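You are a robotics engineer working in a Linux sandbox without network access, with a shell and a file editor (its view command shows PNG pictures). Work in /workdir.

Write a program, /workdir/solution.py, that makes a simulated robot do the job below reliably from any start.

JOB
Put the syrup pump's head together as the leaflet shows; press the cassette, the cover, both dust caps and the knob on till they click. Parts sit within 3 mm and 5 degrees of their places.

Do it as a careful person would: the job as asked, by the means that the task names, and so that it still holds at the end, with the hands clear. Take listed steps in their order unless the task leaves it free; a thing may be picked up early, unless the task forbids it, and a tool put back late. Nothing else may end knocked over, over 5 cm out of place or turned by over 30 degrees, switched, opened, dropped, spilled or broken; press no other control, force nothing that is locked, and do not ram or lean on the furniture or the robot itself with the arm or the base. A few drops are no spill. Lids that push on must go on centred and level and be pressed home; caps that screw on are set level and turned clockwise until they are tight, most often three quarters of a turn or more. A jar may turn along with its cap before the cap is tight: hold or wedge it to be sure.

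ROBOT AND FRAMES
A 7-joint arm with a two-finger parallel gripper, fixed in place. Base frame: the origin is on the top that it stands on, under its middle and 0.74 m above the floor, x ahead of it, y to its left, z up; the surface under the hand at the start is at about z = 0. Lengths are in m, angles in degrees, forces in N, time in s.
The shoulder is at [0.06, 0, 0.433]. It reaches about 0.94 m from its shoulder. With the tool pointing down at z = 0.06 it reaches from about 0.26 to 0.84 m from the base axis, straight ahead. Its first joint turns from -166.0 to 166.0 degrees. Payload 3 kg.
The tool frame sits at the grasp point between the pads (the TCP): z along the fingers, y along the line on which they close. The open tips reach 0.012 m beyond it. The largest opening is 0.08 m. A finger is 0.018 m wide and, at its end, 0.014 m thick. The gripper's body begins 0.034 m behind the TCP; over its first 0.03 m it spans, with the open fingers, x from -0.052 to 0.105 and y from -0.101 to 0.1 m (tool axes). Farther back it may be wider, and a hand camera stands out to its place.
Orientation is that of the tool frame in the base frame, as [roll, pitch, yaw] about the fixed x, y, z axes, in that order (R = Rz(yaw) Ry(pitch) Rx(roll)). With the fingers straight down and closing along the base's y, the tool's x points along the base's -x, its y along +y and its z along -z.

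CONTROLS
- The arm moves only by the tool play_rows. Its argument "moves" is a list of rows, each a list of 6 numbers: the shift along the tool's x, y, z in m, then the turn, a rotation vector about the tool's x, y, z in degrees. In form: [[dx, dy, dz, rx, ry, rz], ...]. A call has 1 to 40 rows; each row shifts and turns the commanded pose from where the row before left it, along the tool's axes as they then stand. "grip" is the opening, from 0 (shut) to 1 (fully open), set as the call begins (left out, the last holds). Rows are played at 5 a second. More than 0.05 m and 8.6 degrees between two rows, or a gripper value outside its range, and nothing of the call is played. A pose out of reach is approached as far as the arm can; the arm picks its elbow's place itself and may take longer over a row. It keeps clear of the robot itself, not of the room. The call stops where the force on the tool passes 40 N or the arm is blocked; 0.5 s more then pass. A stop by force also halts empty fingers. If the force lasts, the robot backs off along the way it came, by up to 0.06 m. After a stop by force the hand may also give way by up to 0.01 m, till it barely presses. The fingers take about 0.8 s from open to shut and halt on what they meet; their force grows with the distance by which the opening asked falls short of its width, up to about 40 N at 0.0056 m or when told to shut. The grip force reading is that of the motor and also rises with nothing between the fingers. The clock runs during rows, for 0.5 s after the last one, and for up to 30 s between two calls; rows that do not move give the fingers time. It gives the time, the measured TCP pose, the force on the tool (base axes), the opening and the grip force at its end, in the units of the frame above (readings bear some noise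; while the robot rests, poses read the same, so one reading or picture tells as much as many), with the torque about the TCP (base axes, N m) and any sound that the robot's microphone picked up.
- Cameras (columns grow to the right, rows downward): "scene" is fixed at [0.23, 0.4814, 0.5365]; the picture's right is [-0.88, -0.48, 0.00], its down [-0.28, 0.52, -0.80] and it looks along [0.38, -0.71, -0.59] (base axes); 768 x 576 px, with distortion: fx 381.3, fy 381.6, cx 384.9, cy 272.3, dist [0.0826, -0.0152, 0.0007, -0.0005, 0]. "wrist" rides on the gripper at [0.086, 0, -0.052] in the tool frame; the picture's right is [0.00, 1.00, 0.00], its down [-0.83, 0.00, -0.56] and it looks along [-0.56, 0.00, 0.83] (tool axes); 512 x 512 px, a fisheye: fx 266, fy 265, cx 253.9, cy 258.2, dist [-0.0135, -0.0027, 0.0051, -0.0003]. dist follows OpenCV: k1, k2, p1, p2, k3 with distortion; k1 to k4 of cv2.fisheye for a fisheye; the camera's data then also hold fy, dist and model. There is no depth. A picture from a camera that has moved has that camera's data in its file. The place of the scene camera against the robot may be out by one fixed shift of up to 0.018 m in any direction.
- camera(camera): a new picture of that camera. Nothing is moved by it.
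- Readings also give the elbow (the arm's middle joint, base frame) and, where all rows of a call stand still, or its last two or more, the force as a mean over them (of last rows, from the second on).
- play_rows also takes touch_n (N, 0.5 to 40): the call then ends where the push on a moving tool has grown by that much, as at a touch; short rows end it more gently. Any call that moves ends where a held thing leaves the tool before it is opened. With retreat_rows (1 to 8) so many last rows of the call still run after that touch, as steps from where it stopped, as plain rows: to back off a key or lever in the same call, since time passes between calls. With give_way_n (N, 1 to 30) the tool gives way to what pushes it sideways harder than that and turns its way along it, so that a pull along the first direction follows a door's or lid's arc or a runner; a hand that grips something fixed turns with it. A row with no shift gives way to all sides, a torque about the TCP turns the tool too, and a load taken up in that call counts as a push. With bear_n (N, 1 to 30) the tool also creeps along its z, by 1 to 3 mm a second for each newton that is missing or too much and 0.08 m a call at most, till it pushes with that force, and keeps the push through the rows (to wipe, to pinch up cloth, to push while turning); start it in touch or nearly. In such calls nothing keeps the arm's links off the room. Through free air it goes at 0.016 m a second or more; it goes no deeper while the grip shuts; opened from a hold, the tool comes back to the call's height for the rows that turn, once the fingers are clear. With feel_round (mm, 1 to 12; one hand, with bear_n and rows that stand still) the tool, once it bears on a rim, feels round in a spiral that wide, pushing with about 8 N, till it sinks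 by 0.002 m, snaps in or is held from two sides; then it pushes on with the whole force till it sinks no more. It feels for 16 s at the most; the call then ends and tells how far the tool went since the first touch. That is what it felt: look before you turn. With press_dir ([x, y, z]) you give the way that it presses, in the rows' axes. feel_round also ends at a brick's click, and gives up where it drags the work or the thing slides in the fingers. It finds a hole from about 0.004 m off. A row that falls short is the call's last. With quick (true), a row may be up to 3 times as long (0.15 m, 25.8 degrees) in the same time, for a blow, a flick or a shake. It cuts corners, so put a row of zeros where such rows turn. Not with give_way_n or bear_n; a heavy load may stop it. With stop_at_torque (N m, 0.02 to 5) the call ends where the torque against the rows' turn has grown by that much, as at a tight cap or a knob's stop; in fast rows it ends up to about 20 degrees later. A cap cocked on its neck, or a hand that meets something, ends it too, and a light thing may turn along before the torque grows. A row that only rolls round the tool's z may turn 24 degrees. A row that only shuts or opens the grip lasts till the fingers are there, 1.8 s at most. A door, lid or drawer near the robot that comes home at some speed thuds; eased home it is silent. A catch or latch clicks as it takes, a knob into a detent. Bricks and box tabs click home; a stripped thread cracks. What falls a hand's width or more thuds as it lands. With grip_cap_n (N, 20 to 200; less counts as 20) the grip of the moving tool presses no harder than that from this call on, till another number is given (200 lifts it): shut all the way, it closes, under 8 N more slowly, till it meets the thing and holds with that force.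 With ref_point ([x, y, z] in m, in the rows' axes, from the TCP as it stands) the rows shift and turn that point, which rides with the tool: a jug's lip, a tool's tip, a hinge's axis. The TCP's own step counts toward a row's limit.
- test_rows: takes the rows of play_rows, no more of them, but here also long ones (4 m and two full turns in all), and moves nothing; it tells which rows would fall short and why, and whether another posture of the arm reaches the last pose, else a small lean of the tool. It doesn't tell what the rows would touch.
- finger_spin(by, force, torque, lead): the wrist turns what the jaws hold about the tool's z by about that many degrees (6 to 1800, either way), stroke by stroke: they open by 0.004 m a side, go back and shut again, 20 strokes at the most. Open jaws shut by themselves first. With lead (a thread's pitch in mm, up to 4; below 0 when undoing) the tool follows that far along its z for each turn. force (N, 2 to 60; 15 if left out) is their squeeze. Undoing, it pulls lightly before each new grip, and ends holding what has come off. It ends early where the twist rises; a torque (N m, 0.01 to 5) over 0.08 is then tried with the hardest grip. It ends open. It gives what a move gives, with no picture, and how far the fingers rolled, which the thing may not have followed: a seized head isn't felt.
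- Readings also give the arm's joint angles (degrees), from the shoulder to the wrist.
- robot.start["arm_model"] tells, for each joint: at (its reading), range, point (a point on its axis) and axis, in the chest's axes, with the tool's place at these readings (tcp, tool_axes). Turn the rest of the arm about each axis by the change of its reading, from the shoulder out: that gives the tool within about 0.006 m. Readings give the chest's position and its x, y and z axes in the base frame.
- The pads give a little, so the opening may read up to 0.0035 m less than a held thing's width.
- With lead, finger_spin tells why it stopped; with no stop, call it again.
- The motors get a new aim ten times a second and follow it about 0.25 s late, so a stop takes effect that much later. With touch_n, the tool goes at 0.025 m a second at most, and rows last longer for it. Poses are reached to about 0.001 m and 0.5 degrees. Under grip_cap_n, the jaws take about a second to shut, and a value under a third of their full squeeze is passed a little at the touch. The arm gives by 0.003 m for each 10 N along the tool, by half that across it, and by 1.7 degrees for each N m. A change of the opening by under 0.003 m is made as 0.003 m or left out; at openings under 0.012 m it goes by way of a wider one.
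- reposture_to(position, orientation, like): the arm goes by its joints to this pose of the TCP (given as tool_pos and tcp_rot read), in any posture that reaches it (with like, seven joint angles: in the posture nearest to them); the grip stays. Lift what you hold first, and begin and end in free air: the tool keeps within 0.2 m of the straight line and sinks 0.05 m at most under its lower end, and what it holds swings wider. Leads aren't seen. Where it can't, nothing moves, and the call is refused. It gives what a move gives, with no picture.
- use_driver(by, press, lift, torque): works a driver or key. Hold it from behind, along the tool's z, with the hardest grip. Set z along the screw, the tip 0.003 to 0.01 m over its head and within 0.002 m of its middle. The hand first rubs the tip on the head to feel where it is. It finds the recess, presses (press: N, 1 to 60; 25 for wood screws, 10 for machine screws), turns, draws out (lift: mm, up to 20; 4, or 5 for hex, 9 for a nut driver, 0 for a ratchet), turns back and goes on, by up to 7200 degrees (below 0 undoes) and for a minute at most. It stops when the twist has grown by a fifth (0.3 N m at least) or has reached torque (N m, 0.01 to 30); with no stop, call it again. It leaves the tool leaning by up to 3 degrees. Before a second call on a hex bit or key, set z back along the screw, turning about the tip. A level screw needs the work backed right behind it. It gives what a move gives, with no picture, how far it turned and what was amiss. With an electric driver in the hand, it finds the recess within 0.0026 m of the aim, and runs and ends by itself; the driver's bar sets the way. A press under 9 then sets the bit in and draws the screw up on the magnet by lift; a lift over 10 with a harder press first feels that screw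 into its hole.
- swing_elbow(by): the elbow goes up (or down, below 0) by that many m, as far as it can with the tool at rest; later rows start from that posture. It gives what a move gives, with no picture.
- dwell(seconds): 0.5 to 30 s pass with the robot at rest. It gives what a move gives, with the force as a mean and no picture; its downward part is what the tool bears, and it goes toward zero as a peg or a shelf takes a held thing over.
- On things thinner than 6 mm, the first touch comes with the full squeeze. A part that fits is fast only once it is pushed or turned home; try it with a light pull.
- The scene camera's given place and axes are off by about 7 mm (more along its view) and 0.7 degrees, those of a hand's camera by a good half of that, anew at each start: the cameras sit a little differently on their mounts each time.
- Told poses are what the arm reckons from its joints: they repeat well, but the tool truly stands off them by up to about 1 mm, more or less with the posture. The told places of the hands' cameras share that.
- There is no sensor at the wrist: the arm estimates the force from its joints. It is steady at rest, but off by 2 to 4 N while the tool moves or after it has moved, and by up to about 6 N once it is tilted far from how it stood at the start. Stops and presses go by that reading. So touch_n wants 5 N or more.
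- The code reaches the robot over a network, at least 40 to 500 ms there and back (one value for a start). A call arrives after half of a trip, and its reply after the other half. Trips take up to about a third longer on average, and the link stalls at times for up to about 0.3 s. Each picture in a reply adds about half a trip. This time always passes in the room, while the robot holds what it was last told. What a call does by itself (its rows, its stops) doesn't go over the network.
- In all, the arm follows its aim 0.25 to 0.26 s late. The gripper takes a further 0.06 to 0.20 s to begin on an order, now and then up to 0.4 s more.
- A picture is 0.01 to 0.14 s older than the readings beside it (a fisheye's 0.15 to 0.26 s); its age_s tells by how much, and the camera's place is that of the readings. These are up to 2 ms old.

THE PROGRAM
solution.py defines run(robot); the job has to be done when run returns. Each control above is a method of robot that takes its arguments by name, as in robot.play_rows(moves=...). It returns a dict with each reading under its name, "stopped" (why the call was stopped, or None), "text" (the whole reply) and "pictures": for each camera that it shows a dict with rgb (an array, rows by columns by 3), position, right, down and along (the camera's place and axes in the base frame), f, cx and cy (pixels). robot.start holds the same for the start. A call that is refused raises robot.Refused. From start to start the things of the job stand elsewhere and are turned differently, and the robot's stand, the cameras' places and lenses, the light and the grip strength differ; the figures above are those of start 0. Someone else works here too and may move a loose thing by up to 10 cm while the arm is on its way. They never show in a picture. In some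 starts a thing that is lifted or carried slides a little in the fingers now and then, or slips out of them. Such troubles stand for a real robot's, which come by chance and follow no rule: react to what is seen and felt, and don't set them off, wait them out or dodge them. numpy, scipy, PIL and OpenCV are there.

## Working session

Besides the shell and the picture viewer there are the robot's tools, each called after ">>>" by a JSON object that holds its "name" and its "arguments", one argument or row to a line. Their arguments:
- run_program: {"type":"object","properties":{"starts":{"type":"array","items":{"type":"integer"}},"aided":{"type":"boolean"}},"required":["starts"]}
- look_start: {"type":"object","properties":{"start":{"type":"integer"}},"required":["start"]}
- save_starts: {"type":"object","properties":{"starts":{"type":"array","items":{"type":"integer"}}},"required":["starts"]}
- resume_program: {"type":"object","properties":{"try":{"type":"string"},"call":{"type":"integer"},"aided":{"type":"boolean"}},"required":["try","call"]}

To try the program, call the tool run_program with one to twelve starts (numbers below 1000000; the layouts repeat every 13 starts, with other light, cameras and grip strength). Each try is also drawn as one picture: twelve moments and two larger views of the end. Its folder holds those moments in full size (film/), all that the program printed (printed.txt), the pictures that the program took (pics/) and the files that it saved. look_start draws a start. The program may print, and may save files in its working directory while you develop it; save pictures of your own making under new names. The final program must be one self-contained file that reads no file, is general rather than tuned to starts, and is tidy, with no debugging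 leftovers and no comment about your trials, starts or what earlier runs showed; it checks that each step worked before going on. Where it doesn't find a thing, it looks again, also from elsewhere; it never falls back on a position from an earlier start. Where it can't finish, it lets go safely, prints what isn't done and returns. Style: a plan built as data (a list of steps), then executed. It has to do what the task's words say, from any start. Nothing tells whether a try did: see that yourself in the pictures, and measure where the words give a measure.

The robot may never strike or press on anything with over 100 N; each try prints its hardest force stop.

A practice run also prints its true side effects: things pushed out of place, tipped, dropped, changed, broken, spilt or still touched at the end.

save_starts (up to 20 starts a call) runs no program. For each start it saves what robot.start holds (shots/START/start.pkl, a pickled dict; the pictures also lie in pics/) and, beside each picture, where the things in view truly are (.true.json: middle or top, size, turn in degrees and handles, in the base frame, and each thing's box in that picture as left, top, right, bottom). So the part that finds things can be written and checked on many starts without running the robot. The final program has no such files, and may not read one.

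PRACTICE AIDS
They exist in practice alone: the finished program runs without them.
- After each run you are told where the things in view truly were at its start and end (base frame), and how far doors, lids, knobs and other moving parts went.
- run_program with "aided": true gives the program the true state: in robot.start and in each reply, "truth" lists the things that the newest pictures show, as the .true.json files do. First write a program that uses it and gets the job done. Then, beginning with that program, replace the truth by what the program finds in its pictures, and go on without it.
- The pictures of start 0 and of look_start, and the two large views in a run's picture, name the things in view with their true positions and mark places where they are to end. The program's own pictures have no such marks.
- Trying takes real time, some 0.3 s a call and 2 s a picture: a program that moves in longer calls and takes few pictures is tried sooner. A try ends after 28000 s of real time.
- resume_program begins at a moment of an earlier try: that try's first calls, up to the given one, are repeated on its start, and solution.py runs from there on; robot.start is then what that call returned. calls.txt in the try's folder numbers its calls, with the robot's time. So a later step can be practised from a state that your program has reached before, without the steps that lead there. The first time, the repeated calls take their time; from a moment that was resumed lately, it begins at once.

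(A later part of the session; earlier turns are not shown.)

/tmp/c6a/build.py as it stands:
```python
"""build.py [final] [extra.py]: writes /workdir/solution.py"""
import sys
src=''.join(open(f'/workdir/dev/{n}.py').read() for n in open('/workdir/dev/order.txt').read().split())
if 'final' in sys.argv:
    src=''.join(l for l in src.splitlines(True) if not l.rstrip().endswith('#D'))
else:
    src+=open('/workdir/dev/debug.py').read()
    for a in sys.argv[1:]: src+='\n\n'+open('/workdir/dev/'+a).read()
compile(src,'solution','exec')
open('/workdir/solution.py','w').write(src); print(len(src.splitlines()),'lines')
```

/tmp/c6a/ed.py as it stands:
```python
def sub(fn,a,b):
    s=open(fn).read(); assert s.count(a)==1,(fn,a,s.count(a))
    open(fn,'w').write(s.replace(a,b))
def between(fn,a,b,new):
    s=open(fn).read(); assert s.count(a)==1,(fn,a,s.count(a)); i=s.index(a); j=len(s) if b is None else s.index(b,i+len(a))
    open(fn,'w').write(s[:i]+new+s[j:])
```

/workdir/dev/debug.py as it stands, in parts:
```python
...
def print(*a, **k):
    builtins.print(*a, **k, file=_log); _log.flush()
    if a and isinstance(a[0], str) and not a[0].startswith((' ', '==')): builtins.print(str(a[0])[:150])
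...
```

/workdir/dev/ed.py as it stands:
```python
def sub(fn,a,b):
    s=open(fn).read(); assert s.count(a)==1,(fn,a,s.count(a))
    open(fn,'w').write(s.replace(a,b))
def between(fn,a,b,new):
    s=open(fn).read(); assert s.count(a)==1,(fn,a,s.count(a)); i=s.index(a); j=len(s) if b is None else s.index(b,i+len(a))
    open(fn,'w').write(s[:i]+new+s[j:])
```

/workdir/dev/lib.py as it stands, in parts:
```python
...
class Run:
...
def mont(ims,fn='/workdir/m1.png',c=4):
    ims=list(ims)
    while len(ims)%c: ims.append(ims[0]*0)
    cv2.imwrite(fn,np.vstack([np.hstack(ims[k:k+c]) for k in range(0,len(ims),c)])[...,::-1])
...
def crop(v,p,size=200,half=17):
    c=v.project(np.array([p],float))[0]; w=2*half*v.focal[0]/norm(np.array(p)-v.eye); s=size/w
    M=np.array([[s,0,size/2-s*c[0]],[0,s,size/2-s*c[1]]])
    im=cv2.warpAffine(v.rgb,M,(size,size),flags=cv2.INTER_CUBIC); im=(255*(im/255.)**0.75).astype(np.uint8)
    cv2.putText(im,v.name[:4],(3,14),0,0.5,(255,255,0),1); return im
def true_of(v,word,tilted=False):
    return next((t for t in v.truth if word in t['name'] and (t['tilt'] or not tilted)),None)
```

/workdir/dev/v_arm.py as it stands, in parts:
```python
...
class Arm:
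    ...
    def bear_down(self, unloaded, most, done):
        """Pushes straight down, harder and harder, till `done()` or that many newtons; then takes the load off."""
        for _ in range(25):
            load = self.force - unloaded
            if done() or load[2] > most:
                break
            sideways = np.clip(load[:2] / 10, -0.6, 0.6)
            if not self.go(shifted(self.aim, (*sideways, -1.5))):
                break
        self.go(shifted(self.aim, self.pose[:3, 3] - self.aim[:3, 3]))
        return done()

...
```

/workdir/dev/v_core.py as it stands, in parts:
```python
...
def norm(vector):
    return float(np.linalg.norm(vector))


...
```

```bash
cd /workdir/dev; cat > mine.py <<'E'
import glob,re,sys,collections,numpy as np
D=collections.defaultdict(list); notes=[]
for path in sorted(sum((glob.glob(f'/workdir/runs/{p}*') for p in sys.argv[1:]),[])):
    step=''; name=path.split('/')[-1]; firstgap=True; nb=0
    for l in open(path+'/log.txt'):
        if l.startswith('=='): step=l[3:].split(' onto')[0].split(' over')[0].strip(); step='roller' if 'roller' in step else step; firstgap=True; nb=0
        elif l.startswith('  held'): D['held',step].append((float(l.split()[-3]),name))
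        elif l.startswith('  part'): D['close',step].append((eval(l[l.rindex('['):])[2],name))
        elif l.startswith('  base') and '->' in l: D['base',step].append((float(l.split()[-1]),name))
        elif l.startswith('  seated'):
            D['seated',step].append((max(eval(l[l.rindex('['):])),name)); e=[float(x) for x in l[10:].split()[:3]]
            D['seaterr',step].append((-round(float(np.linalg.norm(e)),2),name))
        elif l.startswith('  gap') and firstgap:
            firstgap=False; D['gap',step].append((-float(l.split()[1]),name))
        elif l.startswith('  drive'): D['drive',''].append((round(float(l.split()[-1]),2),name))
        elif l.startswith('  case'): D['case',''].append((float(l.split()[1]),name))
        elif l.startswith('  cal ['): D['cal',''].append((-round(float(l.split()[-1]),2),name))
        elif 'UNEXPECTED' in l or 'refused' in l or 'no posture' in l: notes.append((name,step,l.strip()[:60]))
        elif l.startswith('   . ') and 'stopped' in l and 'as much as was asked' not in l: notes.append((name,step,l[l.index('stopped'):][:70].strip(), 'snap' in l))
for k in sorted(D):
    v=sorted(D[k]); print(k,len(v),'med',v[len(v)//2][0],'worst',[a for a,_ in v[:4]],v[0][1])
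for n,c in collections.Counter(notes).items(): print(n,c)
E
python3 mine.py 041 042 043 044 046 | cut -c1-150
```

```text
('base', 'cassette') 37 med 1.0 worst [0.84, 0.9, 0.95, 0.98] 046_start3166
('base', 'cover') 37 med 0.95 worst [0.82, 0.83, 0.87, 0.87] 042_start143
('base', 'knob') 37 med 1.0 worst [0.9, 1.0, 1.0, 1.0] 044_start543
('base', 'red cap') 37 med 0.83 worst [0.74, 0.77, 0.78, 0.78] 042_start143
('base', 'roller') 160 med 0.87 worst [0.09, 0.1, 0.1, 0.1] 044_start429
('base', 'rotor') 38 med 0.99 worst [0.92, 0.93, 0.94, 0.94] 042_start134
('base', 'star plate') 37 med 0.85 worst [0.71, 0.75, 0.77, 0.79] 042_start143
('base', 'yellow cap') 37 med 0.83 worst [0.76, 0.77, 0.78, 0.79] 044_start201
('cal', '') 38 med -0.19 worst [-0.32, -0.26, -0.25, -0.25] 041_start142
('case', '') 47 med 0.82 worst [0.67, 0.67, 0.69, 0.7] 042_start139
('close', 'cassette') 41 med 0.91 worst [0.07, 0.32, 0.72, 0.88] 042_start143
('close', 'cover') 37 med 1.04 worst [0.98, 0.98, 0.99, 0.99] 044_start2113
('close', 'knob') 40 med 0.96 worst [0.02, 0.02, 0.02, 0.8] 046_start3151
('close', 'red cap') 37 med 0.96 worst [0.91, 0.92, 0.94, 0.95] 044_start543
('close', 'roller') 167 med 0.86 worst [0.05, 0.05, 0.05, 0.05] 042_start133
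('close', 'rotor') 39 med 1.07 worst [0.99, 1.02, 1.03, 1.03] 046_start3076
('close', 'star plate') 37 med 0.94 worst [0.88, 0.89, 0.89, 0.9] 044_start885
('close', 'yellow cap') 38 med 0.95 worst [0.82, 0.85, 0.86, 0.86] 044_start201
('drive', '') 47 med 1.0 worst [0.96, 0.96, 0.96, 0.96] 044_start429
('gap', 'cassette') 37 med -1.25 worst [-39.44, -14.14, -8.72, -8.01] 042_start143
('gap', 'cover') 37 med -1.95 worst [-5.84, -5.04, -4.29, -2.99] 046_start3136
('gap', 'knob') 37 med -0.97 worst [-9.17, -8.97, -8.92, -8.81] 042_start140
('gap', 'red cap') 37 med -1.11 worst [-2.23, -2.15, -1.74, -1.66] 046_start3166
('gap', 'roller') 151 med 0.31 worst [-24.47, -16.04, -1.02, -0.71] 044_start657
('gap', 'rotor') 38 med -0.25 worst [-24.63, -23.98, -4.67, -1.12] 046_start3106
('gap', 'star plate') 37 med -1.11 worst [-2.85, -2.3, -2.23, -2.01] 044_start2113
('gap', 'yellow cap') 37 med -1.57 worst [-2.32, -2.07, -2.04, -1.97] 044_start657
('held', 'cassette') 37 med 0.85 worst [0.25, 0.32, 0.56, 0.69] 042_start141
('held', 'cover') 37 med 1.1 worst [0.44, 0.87, 0.88, 0.91] 044_start999
('held', 'knob') 37 med 0.92 worst [0.81, 0.85, 0.85, 0.86] 044_start771
('held', 'red cap') 37 med 0.93 worst [0.72, 0.77, 0.81, 0.83] 044_start2341
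('held', 'roller') 151 med 0.91 worst [0.24, 0.62, 0.62, 0.64] 044_start429
('held', 'rotor') 38 med 0.87 worst [0.69, 0.76, 0.77, 0.78] 046_start3106
('held', 'star plate') 37 med 0.86 worst [0.23, 0.78, 0.78, 0.79] 044_start2227
('held', 'yellow cap') 37 med 0.88 worst [0.79, 0.81, 0.82, 0.83] 043_start144
('seated', 'cassette') 74 med 0.94 worst [0.75, 0.8, 0.81, 0.83] 042_start138
('seated', 'cover') 74 med 1.02 worst [0.9, 0.92, 0.94, 0.94] 042_start131
('seated', 'knob') 74 med 0.85 worst [0.66, 0.7, 0.71, 0.71] 042_start136
('seated', 'red cap') 54 med 0.87 worst [0.75, 0.76, 0.79, 0.79] 044_start2455
('seated', 'roller') 150 med 0.91 worst [0.76, 0.76, 0.76, 0.76] 041_start142
('seated', 'rotor') 38 med 1.0 worst [0.83, 0.88, 0.89, 0.9] 042_start143
('seated', 'star plate') 37 med 0.83 worst [0.73, 0.73, 0.76, 0.78] 042_start138
('seated', 'yellow cap') 61 med 0.85 worst [0.73, 0.76, 0.76, 0.76] 046_start3076
('seaterr', 'cassette') 74 med -0.83 worst [-2.33, -1.74, -1.61, -1.55] 046_start3061
('seaterr', 'cover') 74 med -1.24 worst [-2.67, -2.34, -2.26, -2.17] 042_start136
('seaterr', 'knob') 74 med -0.79 worst [-1.6, -1.55, -1.54, -1.41] 042_start140
('seaterr', 'red cap') 54 med -1.23 worst [-2.08, -1.9, -1.86, -1.82] 046_start3061
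('seaterr', 'roller') 150 med -0.69 worst [-2.02, -1.85, -1.71, -1.62] 042_start131
('seaterr', 'rotor') 38 med -0.61 worst [-1.54, -1.4, -1.27, -1.18] 042_start136
('seaterr', 'star plate') 37 med -0.68 worst [-2.05, -1.7, -1.55, -1.19] 046_start3061
('seaterr', 'yellow cap') 61 med -1.29 worst [-2.21, -2.08, -1.91, -1.86] 042_start134
('042_start132', 'cassette', 'stopped in row 3: the force on the tool passed its limit at 40 N (the', True) 1
('042_start133', 'roller', 'stopped in row 9: the held thing left the tool; the commanded pose is', False) 1
('042_start137', 'yellow cap', 'stopped: the held thing left the tool; the commanded pose is now the m', False) 1
('042_start138', 'knob', 'stopped in row 3: the force on the tool passed its limit at 40 N (the', True) 1
('042_start139', 'roller', 'stopped: the held thing left the tool; the commanded pose is now the m', False) 1
('042_start139', 'cover', 'stopped in row 10: it sank and bears again, or is held from two sides;', False) 1
('042_start143', 'roller', 'stopped: the held thing left the tool; the commanded pose is now the m', False) 1
('044_start2455', 'rotor', 'stopped: the held thing left the tool; the commanded pose is now the m', False) 1
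('044_start2455', 'cassette', 'stopped in row 3: the force on the tool passed its limit at 40 N (the', True) 1
('044_start657', 'roller', 'stopped in row 10: it sank and bears again, or is held from two sides;', False) 1
('044_start657', 'knob', 'stopped in row 3: the force on the tool passed its limit at 40 N (the', True) 1
('044_start771', 'cover', 'stopped in row 10: it sank and bears again, or is held from two sides;', False) 1
('046_start3076', 'knob', 'stopped in row 3: the force on the tool passed its limit at 40 N (the', True) 1
('046_start3106', 'cassette', 'stopped: the held thing left the tool; the commanded pose is now the m', False) 1
('046_start3136', 'cover', 'stopped in row 10: it sank and bears again, or is held from two sides;', False) 1
```

```bash
cd /workdir/dev; python3 - <<'E'
from ed import *
sub('v_arm.py','        for _ in range(25):\n            load','        for _ in range(32):\n            load')
E
mkdir -p old/c10b; cp v_*.py old/c10b/; python3 build.py x_drop.py
```

```text
1972 lines
```

>>> {"name": "run_program", "arguments": {
  "starts": [4001,4003,4005,4007,4009,4011],
  "aided": true
}}

```text
start 4001: the program ran to its end; ended at 1051 s after 594 calls; force stops 0; side effects: none; picture: runs/047_start4001/film.png
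truly, at the start (base frame, m): pump drive middle [0.458, -0.068, 0.063], turned 179.0 degrees; pump rotor middle [0.633, -0.07, 0.027], turned 179.0 degrees; pump roller middle [0.729, 0.039, 0.019], turned 89.0 degrees; pump roller middle [0.674, 0.04, 0.019], turned 89.0 degrees; pump roller middle [0.619, 0.04, 0.019], turned 89.0 degrees; pump roller middle [0.564, 0.041, 0.019], turned 89.0 degrees; star plate middle [0.728, -0.071, 0.021], turned 179.0 degrees; tube cassette middle [0.253, -0.067, 0.035], turned 179.0 degrees; clear pump cover middle [0.195, 0.071, 0.023], turned 89.0 degrees; red dust cap middle [0.285, 0.07, 0.019], turned 89.0 degrees; yellow dust cap middle [0.34, 0.069, 0.019], turned 89.0 degrees; speed knob middle [0.42, 0.068, 0.019], turned 89.0 degrees; green parts board middle [0.459, -0.008, 0.01], turned 179.0 degrees
truly, at the end (base frame, m): pump drive middle [0.458, -0.068, 0.063], turned 179.0 degrees; pump rotor middle [0.48, -0.08, 0.091], turned 180.0 degrees; pump roller middle [0.495, -0.066, 0.088], turned 135.0 degrees; pump roller middle [0.466, -0.066, 0.088], turned 92.0 degrees; pump roller middle [0.495, -0.094, 0.088], turned 44.0 degrees; pump roller middle [0.467, -0.094, 0.088], turned 42.0 degrees; star plate middle [0.481, -0.08, 0.099], turned 179.0 degrees; tube cassette middle [0.48, -0.072, 0.097], turned 179.0 degrees; clear pump cover middle [0.48, -0.08, 0.117], turned 116.0 degrees; red dust cap middle [0.512, -0.029, 0.12], turned 104.0 degrees; yellow dust cap middle [0.45, -0.028, 0.119], turned 138.0 degrees; speed knob middle [0.389, -0.031, 0.081], turned 119.0 degrees; green parts board middle [0.459, -0.008, 0.01], turned 179.0 degrees; dosing pump leaflet middle [0.178, -0.306, 0.133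], turned 177.0 degrees
DROP star plate f 0.39 at
star plate over the pins: the star plate slipped out of the fingers
DROP cassette f 0.19 at
cassette onto the posts: the cassette slipped out of the fingers
DROP cover f 0.48 at
cover onto the cassette: the cover slipped out of the fingers
cover onto the cassette: the cover is not where it was
cover onto the cassette: the cover is not where it was
cover onto the cassette: the cover is not where it was
DROP red cap f 0.06 at
red cap onto the red port: the red cap slipped out of the fingers
DROP yellow cap f 0.38 at
yellow cap onto the yellow port: the yellow cap slipped out of the fingers
DROP knob f 0.31 at
knob onto the spindle: the knob slipped out of the fingers

start 4003: the program ran to its end; ended at 771 s after 316 calls; force stops 0; side effects: none; picture: runs/047_start4003/film.png
truly, at the start (base frame, m): pump drive middle [0.453, -0.124, 0.063], turned 180.0 degrees; pump rotor middle [0.628, -0.125, 0.027], turned 180.0 degrees; pump roller middle [0.724, -0.016, 0.019], turned 90.0 degrees; pump roller middle [0.669, -0.015, 0.019], turned 90.0 degrees; pump roller middle [0.614, -0.015, 0.019], turned 90.0 degrees; pump roller middle [0.559, -0.015, 0.019], turned 90.0 degrees; star plate middle [0.723, -0.126, 0.021], turned 180.0 degrees; tube cassette middle [0.248, -0.125, 0.035], turned 180.0 degrees; clear pump cover middle [0.189, 0.013, 0.023], turned 90.0 degrees; red dust cap middle [0.279, 0.012, 0.019], turned 90.0 degrees; yellow dust cap middle [0.334, 0.012, 0.019], turned 90.0 degrees; speed knob middle [0.414, 0.011, 0.019], turned 90.0 degrees; green parts board middle [0.453, -0.064, 0.01], turned 180.0 degrees; dosing pump leaflet middle [0.239, -0.352, 0.133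], turned 175.0 degrees
truly, at the end (base frame, m): pump drive middle [0.453, -0.124, 0.063], turned 180.0 degrees; pump rotor middle [0.475, -0.136, 0.091], turned -179.0 degrees; pump roller middle [0.46, -0.122, 0.088], turned 93.0 degrees; pump roller middle [0.488, -0.121, 0.088], turned 76.0 degrees; pump roller middle [0.461, -0.15, 0.088], turned 60.0 degrees; pump roller middle [0.489, -0.15, 0.088], turned 122.0 degrees; star plate middle [0.707, -0.116, 0.019], turned 175.0 degrees; tube cassette middle [0.248, -0.125, 0.035], turned 180.0 degrees; clear pump cover middle [0.189, 0.013, 0.023], turned 90.0 degrees; red dust cap middle [0.279, 0.012, 0.019], turned 90.0 degrees; yellow dust cap middle [0.334, 0.012, 0.019], turned 90.0 degrees; speed knob middle [0.414, 0.011, 0.019], turned 90.0 degrees; green parts board middle [0.453, -0.064, 0.01], turned 180.0 degrees
first roller onto its pin: the roller is not where it was
DROP star plate f 0.03 at
star plate over the pins: the star plate slipped out of the fingers
star plate over the pins: the star plate is not where it was
star plate over the pins: the star plate slipped out of the fingers
star plate over the pins: the star plate is not where it was
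star plate over the pins: the star plate is not where it was
star plate over the pins: the star plate is not where it was
star plate over the pins: no star plate is to be seen
star plate over the pins: the star plate is not where it was
star plate over the pins: the fingers missed the star plate
star plate over the pins: the star plate is not where it was
Stopped: gave up after 10 tries. Not done: star plate over the pins; cassette onto the posts; cover onto the cassette; red cap onto the red port; yell

start 4005: the program ran to its end; ended at 409 s after 242 calls; force stops 0; side effects: none; picture: runs/047_start4005/film.png
truly, at the start (base frame, m): pump drive middle [0.468, -0.077, 0.063], turned -180.0 degrees; pump rotor middle [0.643, -0.076, 0.027], turned -180.0 degrees; pump roller middle [0.737, 0.035, 0.019], turned 90.0 degrees; pump roller middle [0.682, 0.034, 0.019], turned 90.0 degrees; pump roller middle [0.627, 0.034, 0.019], turned 90.0 degrees; pump roller middle [0.572, 0.034, 0.019], turned 90.0 degrees; star plate middle [0.738, -0.075, 0.021], turned -180.0 degrees; tube cassette middle [0.263, -0.08, 0.035], turned -180.0 degrees; clear pump cover middle [0.202, 0.056, 0.023], turned 90.0 degrees; red dust cap middle [0.292, 0.057, 0.019], turned 90.0 degrees; yellow dust cap middle [0.347, 0.057, 0.019], turned 90.0 degrees; speed knob middle [0.427, 0.058, 0.019], turned 90.0 degrees; green parts board middle [0.467, -0.017, 0.01], turned -180.0 degrees; dosing pump leaflet middle [0.151, -0.301, 0.133], turned -179.0 degrees; three line pump unit middle [0.43, -0.545, 0.03], turned 0.0 degrees
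truly, at the end (base frame, m): pump drive middle [0.468, -0.077, 0.063], turned -180.0 degrees; pump rotor middle [0.49, -0.089, 0.091], turned -179.0 degrees; pump roller middle [0.504, -0.074, 0.088], turned 77.0 degrees; pump roller middle [0.476, -0.075, 0.088], turned 94.0 degrees; pump roller middle [0.504, -0.102, 0.088], turned 71.0 degrees; pump roller middle [0.477, -0.103, 0.088], turned 46.0 degrees; star plate middle [0.61, -0.072, 0.012], turned 38.0 degrees; tube cassette middle [0.263, -0.08, 0.035], turned -180.0 degrees; clear pump cover middle [0.202, 0.056, 0.023], turned 90.0 degrees; red dust cap middle [0.292, 0.057, 0.019], turned 90.0 degrees; yellow dust cap middle [0.347, 0.057, 0.019], turned 90.0 degrees; speed knob middle [0.427, 0.058, 0.019], turned 90.0 degrees; green parts board middle [0.467, -0.017, 0.01], turned -180.0 degrees
DROP star plate f 0.53 at
star plate over the pins: the star plate slipped out of the fingers
star plate over the pins: the hand has no room round the star plate
star plate over the pins: the hand has no room round the star plate
star plate over the pins: the hand has no room round the star plate
star plate over the pins: the hand has no room round the star plate
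star plate over the pins: the hand has no room round the star plate
star plate over the pins: the hand has no room round the star plate
star plate over the pins: the hand has no room round the star plate
star plate over the pins: the hand has no room round the star plate
star plate over the pins: the hand has no room round the star plate
Stopped: gave up after 10 tries. Not done: star plate over the pins; cassette onto the posts; cover onto the cassette; red cap onto the red port; yell

start 4007: the program ran to its end; ended at 800 s after 317 calls; force stops 0; side effects: none; picture: runs/047_start4007/film.png
truly, at the start (base frame, m): pump drive middle [0.461, -0.075, 0.063], turned 180.0 degrees; pump rotor middle [0.636, -0.076, 0.027], turned 180.0 degrees; pump roller middle [0.732, 0.033, 0.019], turned 90.0 degrees; pump roller middle [0.677, 0.034, 0.019], turned 90.0 degrees; pump roller middle [0.622, 0.034, 0.019], turned 90.0 degrees; pump roller middle [0.567, 0.034, 0.019], turned 90.0 degrees; star plate middle [0.731, -0.077, 0.021], turned 180.0 degrees; tube cassette middle [0.256, -0.075, 0.035], turned 180.0 degrees; clear pump cover middle [0.197, 0.062, 0.023], turned 90.0 degrees; red dust cap middle [0.287, 0.062, 0.019], turned 90.0 degrees; yellow dust cap middle [0.342, 0.061, 0.019], turned 90.0 degrees; speed knob middle [0.422, 0.061, 0.019], turned 90.0 degrees
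truly, at the end (base frame, m): pump drive middle [0.461, -0.075, 0.063], turned 180.0 degrees; pump rotor middle [0.483, -0.087, 0.091], turned -180.0 degrees; pump roller middle [0.498, -0.073, 0.088], turned 128.0 degrees; pump roller middle [0.498, -0.101, 0.088], turned 90.0 degrees; pump roller middle [0.469, -0.101, 0.088], turned 58.0 degrees; pump roller middle [0.469, -0.073, 0.088], turned -28.0 degrees; star plate middle [0.483, -0.087, 0.099], turned 179.0 degrees; tube cassette middle [0.328, -0.077, 0.07], turned -154.0 degrees; clear pump cover middle [0.197, 0.062, 0.023], turned 90.0 degrees; red dust cap middle [0.287, 0.062, 0.019], turned 90.0 degrees; yellow dust cap middle [0.342, 0.061, 0.019], turned 90.0 degrees; speed knob middle [0.422, 0.061, 0.019], turned 90.0 degrees; green parts board middle [0.461, -0.015, 0.01], turned 180.0 degrees; dosing pump leaflet middle [0.137, -0.323, 0.133], turned -175.0 degrees
DROP rotor f 0.02 at
rotor onto the shaft: the rotor slipped out of the fingers
third roller onto its pin: the roller slipped out of the fingers
DROP cassette f 0.36 at
cassette onto the posts: the cassette slipped out of the fingers
cassette onto the posts: maximum recursion depth exceeded
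UNEXPECTED
cassette onto the posts: maximum recursion depth exceeded
UNEXPECTED
cassette onto the posts: maximum recursion depth exceeded
UNEXPECTED
cassette onto the posts: maximum recursion depth exceeded
UNEXPECTED
cassette onto the posts: maximum recursion depth exceeded
UNEXPECTED
cassette onto the posts: maximum recursion depth exceeded
UNEXPECTED
cassette onto the posts: maximum recursion depth exceeded
UNEXPECTED
cassette onto the posts: maximum recursion depth exceeded
UNEXPECTED
cassette onto the posts: maximum recursion depth exceeded
UNEXPECTED
Stopped: gave up after 10 tries. Not done: cassette onto the posts; cover onto the cassette; red cap onto the red port; yellow cap onto the yellow por

start 4009: the program ran to its end; ended at 579 s after 311 calls; force stops 0; side effects: none; picture: runs/047_start4009/film.png
truly, at the start (base frame, m): pump drive middle [0.499, -0.112, 0.063], turned 179.0 degrees; pump rotor middle [0.674, -0.115, 0.027], turned 179.0 degrees; pump roller middle [0.771, -0.007, 0.019], turned 89.0 degrees; pump roller middle [0.716, -0.006, 0.019], turned 89.0 degrees; pump roller middle [0.661, -0.005, 0.019], turned 89.0 degrees; pump roller middle [0.606, -0.004, 0.019], turned 89.0 degrees; star plate middle [0.769, -0.117, 0.021], turned 179.0 degrees; tube cassette middle [0.294, -0.111, 0.035], turned 179.0 degrees; clear pump cover middle [0.236, 0.027, 0.023], turned 89.0 degrees; red dust cap middle [0.326, 0.025, 0.019], turned 89.0 degrees; yellow dust cap middle [0.381, 0.024, 0.019], turned 89.0 degrees; speed knob middle [0.461, 0.023, 0.019], turned 89.0 degrees; green parts board middle [0.5, -0.052, 0.01], turned 179.0 degrees
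truly, at the end (base frame, m): pump drive middle [0.499, -0.112, 0.063], turned 179.0 degrees; pump rotor middle [0.521, -0.125, 0.091], turned 180.0 degrees; pump roller middle [0.536, -0.111, 0.088], turned 135.0 degrees; pump roller middle [0.535, -0.139, 0.088], turned 92.0 degrees; pump roller middle [0.507, -0.139, 0.088], turned 60.0 degrees; pump roller middle [0.507, -0.111, 0.088], turned 114.0 degrees; star plate middle [0.521, -0.125, 0.099], turned 180.0 degrees; tube cassette middle [0.375, -0.162, 0.072], turned 159.0 degrees; clear pump cover middle [0.236, 0.027, 0.023], turned 89.0 degrees; red dust cap middle [0.326, 0.025, 0.019], turned 89.0 degrees; yellow dust cap middle [0.381, 0.024, 0.019], turned 89.0 degrees; speed knob middle [0.461, 0.023, 0.019], turned 89.0 degrees; green parts board middle [0.5, -0.052, 0.01], turned 179.0 degrees; dosing pump leaflet middle [0.122, -0.341, 0.133], turned -175.0 degrees
first roller onto its pin: the roller is not where it was
DROP star plate f 0.30 at
star plate over the pins: the star plate slipped out of the fingers
DROP cassette f 0.59 at
cassette onto the posts: the cassette slipped out of the fingers
cassette onto the posts: the hand has no room round the cassette
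cassette onto the posts: the hand has no room round the cassette
cassette onto the posts: the hand has no room round the cassette
cassette onto the posts: the hand has no room round the cassette
cassette onto the posts: the hand has no room round the cassette
cassette onto the posts: the hand has no room round the cassette
cassette onto the posts: the hand has no room round the cassette
cassette onto the posts: the hand has no room round the cassette
cassette onto the posts: the hand has no room round the cassette
Stopped: gave up after 10 tries. Not done: cassette onto the posts; cover onto the cassette; red cap onto the red port; yellow cap onto the yellow por

start 4011: the program ran to its end; ended at 910 s after 559 calls; force stops 0; side effects: none; picture: runs/047_start4011/film.png
truly, at the start (base frame, m): pump drive middle [0.497, -0.113, 0.063], turned 179.0 degrees; pump rotor middle [0.672, -0.115, 0.027], turned 179.0 degrees; pump roller middle [0.768, -0.006, 0.019], turned 89.0 degrees; pump roller middle [0.713, -0.006, 0.019], turned 89.0 degrees; pump roller middle [0.658, -0.005, 0.019], turned 89.0 degrees; pump roller middle [0.603, -0.004, 0.019], turned 89.0 degrees; star plate middle [0.767, -0.116, 0.021], turned 179.0 degrees; tube cassette middle [0.292, -0.112, 0.035], turned 179.0 degrees; clear pump cover middle [0.233, 0.026, 0.023], turned 89.0 degrees; red dust cap middle [0.323, 0.024, 0.019], turned 89.0 degrees; yellow dust cap middle [0.378, 0.024, 0.019], turned 89.0 degrees; speed knob middle [0.458, 0.023, 0.019], turned 89.0 degrees; green parts board middle [0.497, -0.053, 0.01], turned 179.0 degrees
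truly, at the end (base frame, m): pump drive middle [0.497, -0.113, 0.063], turned 179.0 degrees; pump rotor middle [0.519, -0.125, 0.091], turned 179.0 degrees; pump roller middle [0.505, -0.139, 0.088], turned 87.0 degrees; pump roller middle [0.533, -0.111, 0.088], turned 134.0 degrees; pump roller middle [0.505, -0.111, 0.088], turned -33.0 degrees; star plate middle [0.52, -0.125, 0.099], turned 179.0 degrees; tube cassette middle [0.519, -0.117, 0.097], turned 179.0 degrees; clear pump cover middle [0.519, -0.125, 0.117], turned 69.0 degrees; red dust cap middle [0.551, -0.075, 0.12], turned 179.0 degrees; yellow dust cap middle [0.489, -0.074, 0.12], turned 89.0 degrees; speed knob middle [0.427, -0.076, 0.081], turned 166.0 degrees; green parts board middle [0.498, -0.053, 0.01], turned 179.0 degrees; dosing pump leaflet middle [0.184, -0.353, 0.133], turned 174.0 degrees
DROP rotor f 0.20 at
rotor onto the shaft: the rotor slipped out of the fingers
DROP cassette f 0.06 at
cassette onto the posts: the cassette slipped out of the fingers
DROP cover f 0.16 at
cover onto the cassette: the cover slipped out of the fingers
cover onto the cassette: the cover is not where it was
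DROP red cap f 0.64 at
red cap onto the red port: the red cap slipped out of the fingers
```

```bash
cd /workdir/dev; L=../runs/047_start4007/log.txt; a=$(grep -n "^DROP cassette" $L | head -1 | cut -d: -f1); sed -n "$a,$((a+60))p" $L | grep -v "swung\|^   \. " | cut -c1-170 | head -34; cat > t.py <<'E'
from lib import *
ims=[]
for run,word,tagw in (('047_start4003','star','starplate'),('047_start4005','star','starplate'),('047_start4007','cassette','cassette'),('047_start4009','cassette','cassette')):
    R=Run('/workdir/runs/'+run); ks=[i for i in sorted(R.f) if tagw in R.f[i]]
    last=None
    for i in ks:
        t=true_of(R[i],word)
        if t and (t['centre'],t['yaw'],t['tilt'])!=last: last=(t['centre'],t['yaw'],t['tilt']); print(run,i,last)
    i=ks[3]; t=true_of(R[i],word)
    for i in ks[2:4]:
        t=true_of(R[i],word)
        ims.append(crop(R[i],1000*np.array(t['centre']),380,60 if word=='star' else 110))
mont(ims,c=4)
E
python3 t.py
```

```text
DROP cassette f 0.36 at [ 339. -103.  143.]
cassette onto the posts: the cassette slipped out of the fingers
== cassette onto the posts
  way 1 to (457.56 -115.62 202.30 yaw -0.81 tilt 0.00)
   view 69
  loose [('cover', 198, 62, 10, 1.81), ('knob', 423, 60, 10, 1.8), ('red cap', 288, 61, 10, 1.67), ('yellow cap', 343, 61, 10, 1.51)]
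   view 70
  loose [('cover', 198, 62, 10, 1.81), ('knob', 423, 60, 10, 1.8), ('red cap', 288, 61, 10, 1.67), ('yellow cap', 343, 61, 10, 1.51)]
  way 1 to (249.02 -81.95 180.00 yaw -90.60 tilt 27.00)
   view 71
  loose [('cover', 198, 62, 10, 1.8), ('knob', 423, 60, 10, 1.8), ('red cap', 288, 61, 10, 1.63), ('yellow cap', 343, 60, 10, 1.47)]
  way 1 to (449.75 -14.06 180.00 yaw -90.60 tilt 0.00)
   view 72
  loose [('knob', 423, 60, 10, 1.85), ('cover', 198, 62, 10, 1.8), ('red cap', 288, 61, 10, 1.65), ('yellow cap', 343, 61, 10, 1.41)]
  askew [515. -16.  76.] 2 2 0.69 0.18 (469.31 -46.65 33.15 yaw 72.83 tilt 93.98)
  askew [335. -20.  85.] 2 64 1.09 0.86 (348.92 -85.40 54.62 yaw -162.23 tilt 48.76)
  askew [297.  62.  22.] 2 38 0.52 0.08 (319.10 106.89 -20.00 yaw -0.94 tilt 10.25)
  way 1 to (398.63 -70.64 123.81 yaw 11.88 tilt 0.00)
   view 73
  grasp (-61.00 0.00 32.00 yaw -180.00 tilt 45.00)
cassette onto the posts: maximum recursion depth exceeded
UNEXPECTED Traceback (most recent call last):
  File "solution.py", line 1862, in attempt
    return action()
  File "solution.py", line 1849, in mount
    self.place(step, self.take(step))
                     ~~~~~~~~~^^^^^^
  File "solution.py", line 1637, in take
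    self.pick(step)
    ~~~~~~~~~^^^^^^
  File "solution.py", line 1615, in pick
    hold, grasp = self.approach(part, step)
                  ~~~~~~~~~~~~~^^^^^^^^^^^^
  File "solution.py", line 1570, in approach
047_start4003 55 ([0.723, -0.126, 0.021], 180.0, 0)
047_start4003 57 ([0.702, -0.126, 0.019], 174.0, 18)
047_start4003 61 ([0.707, -0.116, 0.019], 175.0, 17)
047_start4005 53 ([0.738, -0.075, 0.021], -180.0, 0)
047_start4005 55 ([0.61, -0.072, 0.012], 38.0, 180)
047_start4007 67 ([0.256, -0.075, 0.035], 180.0, 0)
047_start4007 69 ([0.328, -0.077, 0.07], -154.0, 48)
047_start4009 69 ([0.294, -0.111, 0.035], 179.0, 0)
047_start4009 71 ([0.375, -0.162, 0.072], 159.0, 47)
```

View /workdir/m1.png

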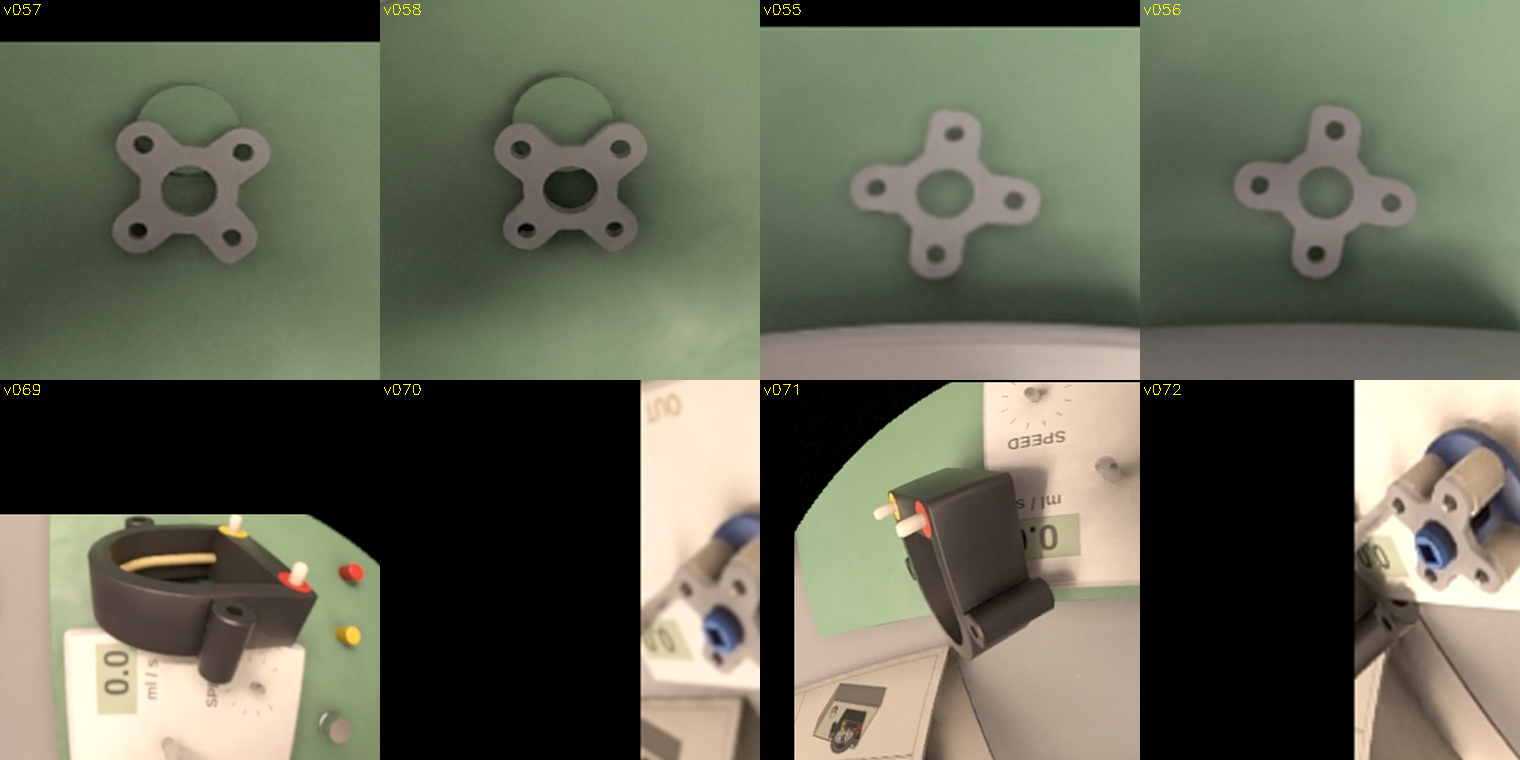

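```bash
cd /workdir/dev; wc -l v_*.py; cat v_hand.py
```

```text
  229 v_arm.py
  294 v_bench.py
  324 v_core.py
  161 v_fit.py
  236 v_hand.py
  447 v_job.py
  200 v_parts.py
 1891 total


# ---------------------------------------------------------------- moving and looking among the things

def level_lean(held):
    """The tool's lean at which a part is upright, given its pose in the tool."""
    return np.degrees(np.arctan2(held[0, 2], -held[2, 2]))


def resting(held):
    """The tool's lean at which to set a part down, and the tilt at which it then comes to rest: upright if may be."""
    if abs(held[1, 2]) > 0.7:
        return 0.0, 90
    for tilt in (0, 90, -90, 180):
        lean = wrap(level_lean(held) + tilt)
        if LEANS[0] - 23 < lean < LEANS[1] + 23:
            return np.clip(lean, *LEANS), abs(tilt)


class Hand:
    """The arm among the things on the bench, with the part that it holds and that part's pose in the tool."""

    def __init__(self, robot):
        self.arm, self.bench = Arm(robot), Bench()
        self.part = self.held = self.taken = self.hold = None
        self.bumps = 0

    def lost(self):
        return self.part is not None and self.arm.opening < 0.6 * self.hold.width

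    def load(self, pose):
        return [(self.part.kind.shape, pose @ self.held)] if self.part else []

    def level(self):
        """The tool's lean at which the held part is level."""
        return level_lean(self.held) if self.part else 0.0

    def clear_at(self, pose, points, margin):
        """Whether the hand and its load keep that far off the points and the mat."""
        points = points[np.linalg.norm(points[:, :2] - pose[:2, 3], axis=1) < 240]
        solids = [(hand_shape(self.arm.opening), pose), (CAMERA_BODY, pose), *self.load(pose)]
        return not any(shape.lowest(at) < MAT_TOP + margin or shape.strikes(at, points, margin) for shape, at in solids)

    def above(self, pose, points):
        """The lowest pose over this one at which the hand and its load are well clear."""
        while not self.clear_at(self.arm.eased(pose), points, 10):
            pose = raised(pose, 5)
        return pose

    def route(self, start, end, points):
        """Upright poses from over the start to over the end, above all that lies between and no higher than need be."""
        arm = self.arm
        turn = arm.roll(start) - arm.roll(end) + arm.outward(end) - arm.outward(start)
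        path = [pointing_down(mix(start[:3, 3], end[:3, 3], t), heading_of(start) + t * turn)
                for t in np.linspace(0, 1, int(max(apart(start, end) / 22, abs(turn) / 7.5)) + 2)]
        heights = np.array([self.above(pose, points)[2, 3] for pose in path])
        rows_between = np.abs(np.arange(len(path))[:, None] - np.arange(len(path)))
        heights = (heights - 20 * np.maximum(rows_between - 1, 0)).max(1)
        return [arm.eased(raised(pose, height - pose[2, 3])) for pose, height in zip(path, heights)]

    def stations(self, pose, near, points):
        """Yields poses with their joint angles over this one, and over a place at which the hand turns freely."""
        arm = self.arm
        for out in {0, max(0, PORCH - apart(pose, frame(arm.shoulder)))}:
            lowest = self.above(shifted(pose, out * toward(arm.outward(pose))), points)
            for station in (arm.eased(raised(lowest, lift)) for lift in (0, 40, 90, 170)):
                joints = arm.chain.joints_for(station, near)
                if joints is not None and arm.column_gap(station) > min(COLUMN + 30, arm.column_gap(pose) - 3):
                    yield station, joints

    def sweep(self, start, end, points, leeway):
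        """The stations on the way by the joints from one to another; none if the hand doesn't stay clear.

        More are put in where it would sag or stray. A long swing of a twisted arm gets `leeway` as extra room.
        """
        arm, chain = self.arm, self.arm.chain
        if arm.was_refused(start[1], end[1]):
            return []
        angles = mix(start[1], end[1], 0.5)
        sag = (mix(start[0], end[0], 0.5) - chain.tool_at(angles))[:3, 3]
        if (sag[2] > 20 or norm(sag) > 120) and norm(end[1] - start[1]) > 20:
            middle = raised(chain.tool_at(angles), sag[2])
            angles = chain.joints_for(middle, angles)
            first = angles is not None and self.sweep(start, (middle, angles), points, leeway)
            second = first and self.sweep((middle, angles), end, points, leeway)
            return first + second if second else []
        gap = min(COLUMN + 30, arm.column_gap(start[0]), arm.column_gap(end[0])) - 3
        count = np.abs((end[1] - start[1]) / (1.2, 1.2, 1.5, 1.5, 3, 3, 5)).max()
        poses = (chain.tool_at(mix(start[1], end[1], t)) for t in np.linspace(0, 1, int(count) + 2)[1:])
        margin = 5 + leeway * (count > 10 and max(twist_of(start[1]), twist_of(end[1])) > 15)
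        return [end] if all(arm.column_gap(at) > gap and self.clear_at(at, points, margin) for at in poses) else []

    def swings(self, goal, joints, points, leeway):
        """The shortest way by the joints to over the goal, as a list of stations; empty if there is none."""
        arm = self.arm
        ends = list(self.stations(goal, joints, points))
        nodes = [(arm.pose, arm.joints), *ends, *self.stations(arm.pose, arm.joints, points)]
        queue, ways = [(0, 0, 0, 0)], {0: []}
        while queue and ends:
            _, length, before, k = heappop(queue)
            leg = [] if k in ways else self.sweep(nodes[before], nodes[k], points, leeway)
            if leg and k == 1:
                return ways[before] + leg
            if leg or not length:
                ways[k] = ways[before] + leg
                for after, (_, angles) in enumerate(nodes):
                    longer = length + 5 + norm((angles - nodes[k][1])[:6])
                    heappush(queue, (longer + norm((angles - joints)[:6]), longer, k, after))
        return []

    def check_load(self):
        if self.lost():
            raise Setback(f"the {self.part.kind.name} slipped out of the fingers")

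    def check_move(self, goal):
        self.check_load()
        self.bumps += "force" in (self.arm.stopped or "")
        if self.arm.stopped and self.bumps > 1:
            raise Halt("the arm keeps meeting something on its way")
        if self.arm.stopped or norm(self.arm.pose[:3, 3] - goal[:3, 3]) > 15:
            raise Setback(self.arm.stopped or "the arm didn't get there")

    def get_to(self, goal, detours=3):
        """Goes to the goal, by rows where the arm is at ease and else by its joints; says whether there was a way."""
        arm, points = self.arm, self.bench.obstacles()
        joints = arm.posture(goal)
        if joints is None or arm.column_gap(goal) < COLUMN:
            print('  no posture', pz(goal @ DOWN))  #D
            return False
        easy = at_ease(goal, joints) and at_ease(arm.aim, arm.joints) and abs(joints[0] - arm.joints[0]) < 60
        path = self.route(arm.aim, goal, points) if easy else []
        if path and arm.reaches(*path[::1 + len(path) // 25], path[-1], goal):
            arm.go(path[0], *path, path[-1], goal, pace=30)
        else:
            if not self.clear_at(arm.pose, points, 10):
                arm.go(arm.eased(self.above(arm.aim, points)), pace=10)
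                self.check_load()
            way = self.swings(goal, joints, points, 35) or self.swings(goal, joints, points, 0)
            print('  way', len(way), 'to', pz(goal @ DOWN))  #D
            if not way:
                return False
            for station, angles in way:
                if not arm.swing(station, angles):
                    return detours > 0 and self.get_to(goal, detours - 1)
                self.check_move(station)
            if norm(way[-1][0] - goal) > 0.01:
                arm.go(goal, pace=10)
        self.check_move(goal)
        arm.aim = arm.pose
        return True

    def travel(self, *goals):
        """Goes to the first of the goals that the arm can get to."""
        if not any(map(self.get_to, goals)):
            raise Setback("the arm can't get there")

    def view(self):
        view = self.arm.view()
        view.occluders += self.load(view.tool)
        return view

    def look_over(self, point, height, heading, past=70):
        """A picture from above the point, with the camera toward that heading if the arm can do so with ease."""
        arm, points, options = self.arm, self.bench.obstacles(), []
        for swing, ahead, lift in product(SQUARE, (past, past - 50, past - 100), (0, 50)):
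            place = point + (height + lift) * UP - ahead * toward(heading + swing)
            wish = pointing_down(place, heading + swing, self.level())
            pose = arm.eased(self.above(wish, points))
            if arm.can_face(pose):
                cost = tilt_of(pose @ inv(wish)) + 15 * (swing > 0) + (pose[2, 3] - point[2] - height) / 10 - ahead / 3
                options.append((cost + 100 * self.bench.screens(point, apply(pose, EYE)), pose))
        self.travel(*(pose for _, pose in sorted(options, key=lambda option: option[0])))
        return self.view()

    def overviews(self):
        """Yields pictures from high above: where the mat is or seems to be, or else from ahead of the robot."""
        arm, mat = self.arm, self.bench.mat
        if mat is None:
            rough = find_mat(arm.view("scene"), 0.6)
            guesses = [rough] * (rough is not None) + [flat(*480 * toward(angle), angle - 90) for angle in (0, -35, 35)]
        else:
            guesses = [mat @ flat(x) for x in (0, -90, 90)]
        for guess, side in product(guesses, (-90, 90)):
            pose = arm.eased(pointing_down((*guess[:2, 3], 330), yaw_of(guess) + side))
            arm.go(arm.eased(raised(arm.aim, max(0, 330 - arm.aim[2, 3]))), rest=0)
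            if arm.can_face(pose) and self.get_to(pose):
                yield self.view()

    def find_drive(self):
        """Finds the mat and the drive's case from afar, and from close by which way round it stands."""
        bench = self.bench
        for view in self.overviews():
            mat = find_mat(view, 0.85)
            case = None if mat is None else find_case(view, mat)
            if case is None:
                continue
            close = self.look_over(case[:3, 3], 110, heading_of(self.arm.aim))
            drive, quality = read_drive(close, [case @ flat(yaw=yaw) @ frame(-DRIVE_MIDDLE) for yaw in (0, 180)])
            print('  drive', pz(drive), quality)  #D
            if quality > 0.45:
                bench.drive = flat(*drive[:2, 3], DRIVE_TOP, yaw_of(drive))
                bench.mat = mat @ flat(yaw=180 * (abs(wrap(yaw_of(mat) - yaw_of(drive))) > 90))
                return
        raise Setback("the drive is nowhere to be seen")

    def calibrate(self):
        """Works out how the camera really sits on the hand, from the drive's print as it shows from all sides."""
        arm, drive, views, pairs = self.arm, self.bench.drive, [], []
        poses = [drive @ flat(45, -15, 0, swing) @ pointing_down(place, 0)
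                 for swing in SQUARE for place in ((-75, -55, 90), (-30, 55, 110))]
        for pose in sorted(filter(arm.can_face, poses), key=arm.roll):
            self.travel(arm.eased(pose))
            view = self.view()
            seen, quality = read_drive(view, [drive])
            print('  cal', pz(seen), quality)  #D
            if quality > 0.5:
                views.append(view)
                pairs.append(match(view, DRIVE.shape, seen, (), 2))
        if len(views) < 3:
            raise Setback("the drive's print doesn't show clearly")
        terms = np.vstack([np.hstack([view.tool[:3, :3], np.eye(3)[:, :2]]) for view in views])
        reach = np.concatenate([view.told[:3, 3] - view.tool[:3, 3] for view in views])
        arm.told_offset = np.r_[np.linalg.lstsq(terms, reach, rcond=None)[0][3:], 0]

        def residuals(x):
            mount, place = frame(x[:3], x[3:6]), drive @ flat(x[6], x[7], 0, x[8])
            return np.concatenate([misfit(view, shifted(view.told, -arm.told_offset) @ mount, place, paired)
                                   for view, paired in zip(views, pairs)])

        x, clear = np.zeros(9), np.concatenate([paired[3] for paired in pairs])
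        for scale in (30, 5, 1.5, 0.8):
            x = solve(residuals, clear, x, np.array([8, 8, 8, 1, 1, 1, 30, 30, 10.0]), scale)
        print('  cal', x, arm.told_offset, np.median(np.abs(residuals(x))))  #D
        if np.median(np.abs(residuals(x))) > 0.6:
            raise Setback("the pictures of the drive don't agree")
        arm.mount_error, self.bench.drive = frame(x[:3], x[3:6]), drive @ flat(x[6], x[7], 0, x[8])
```

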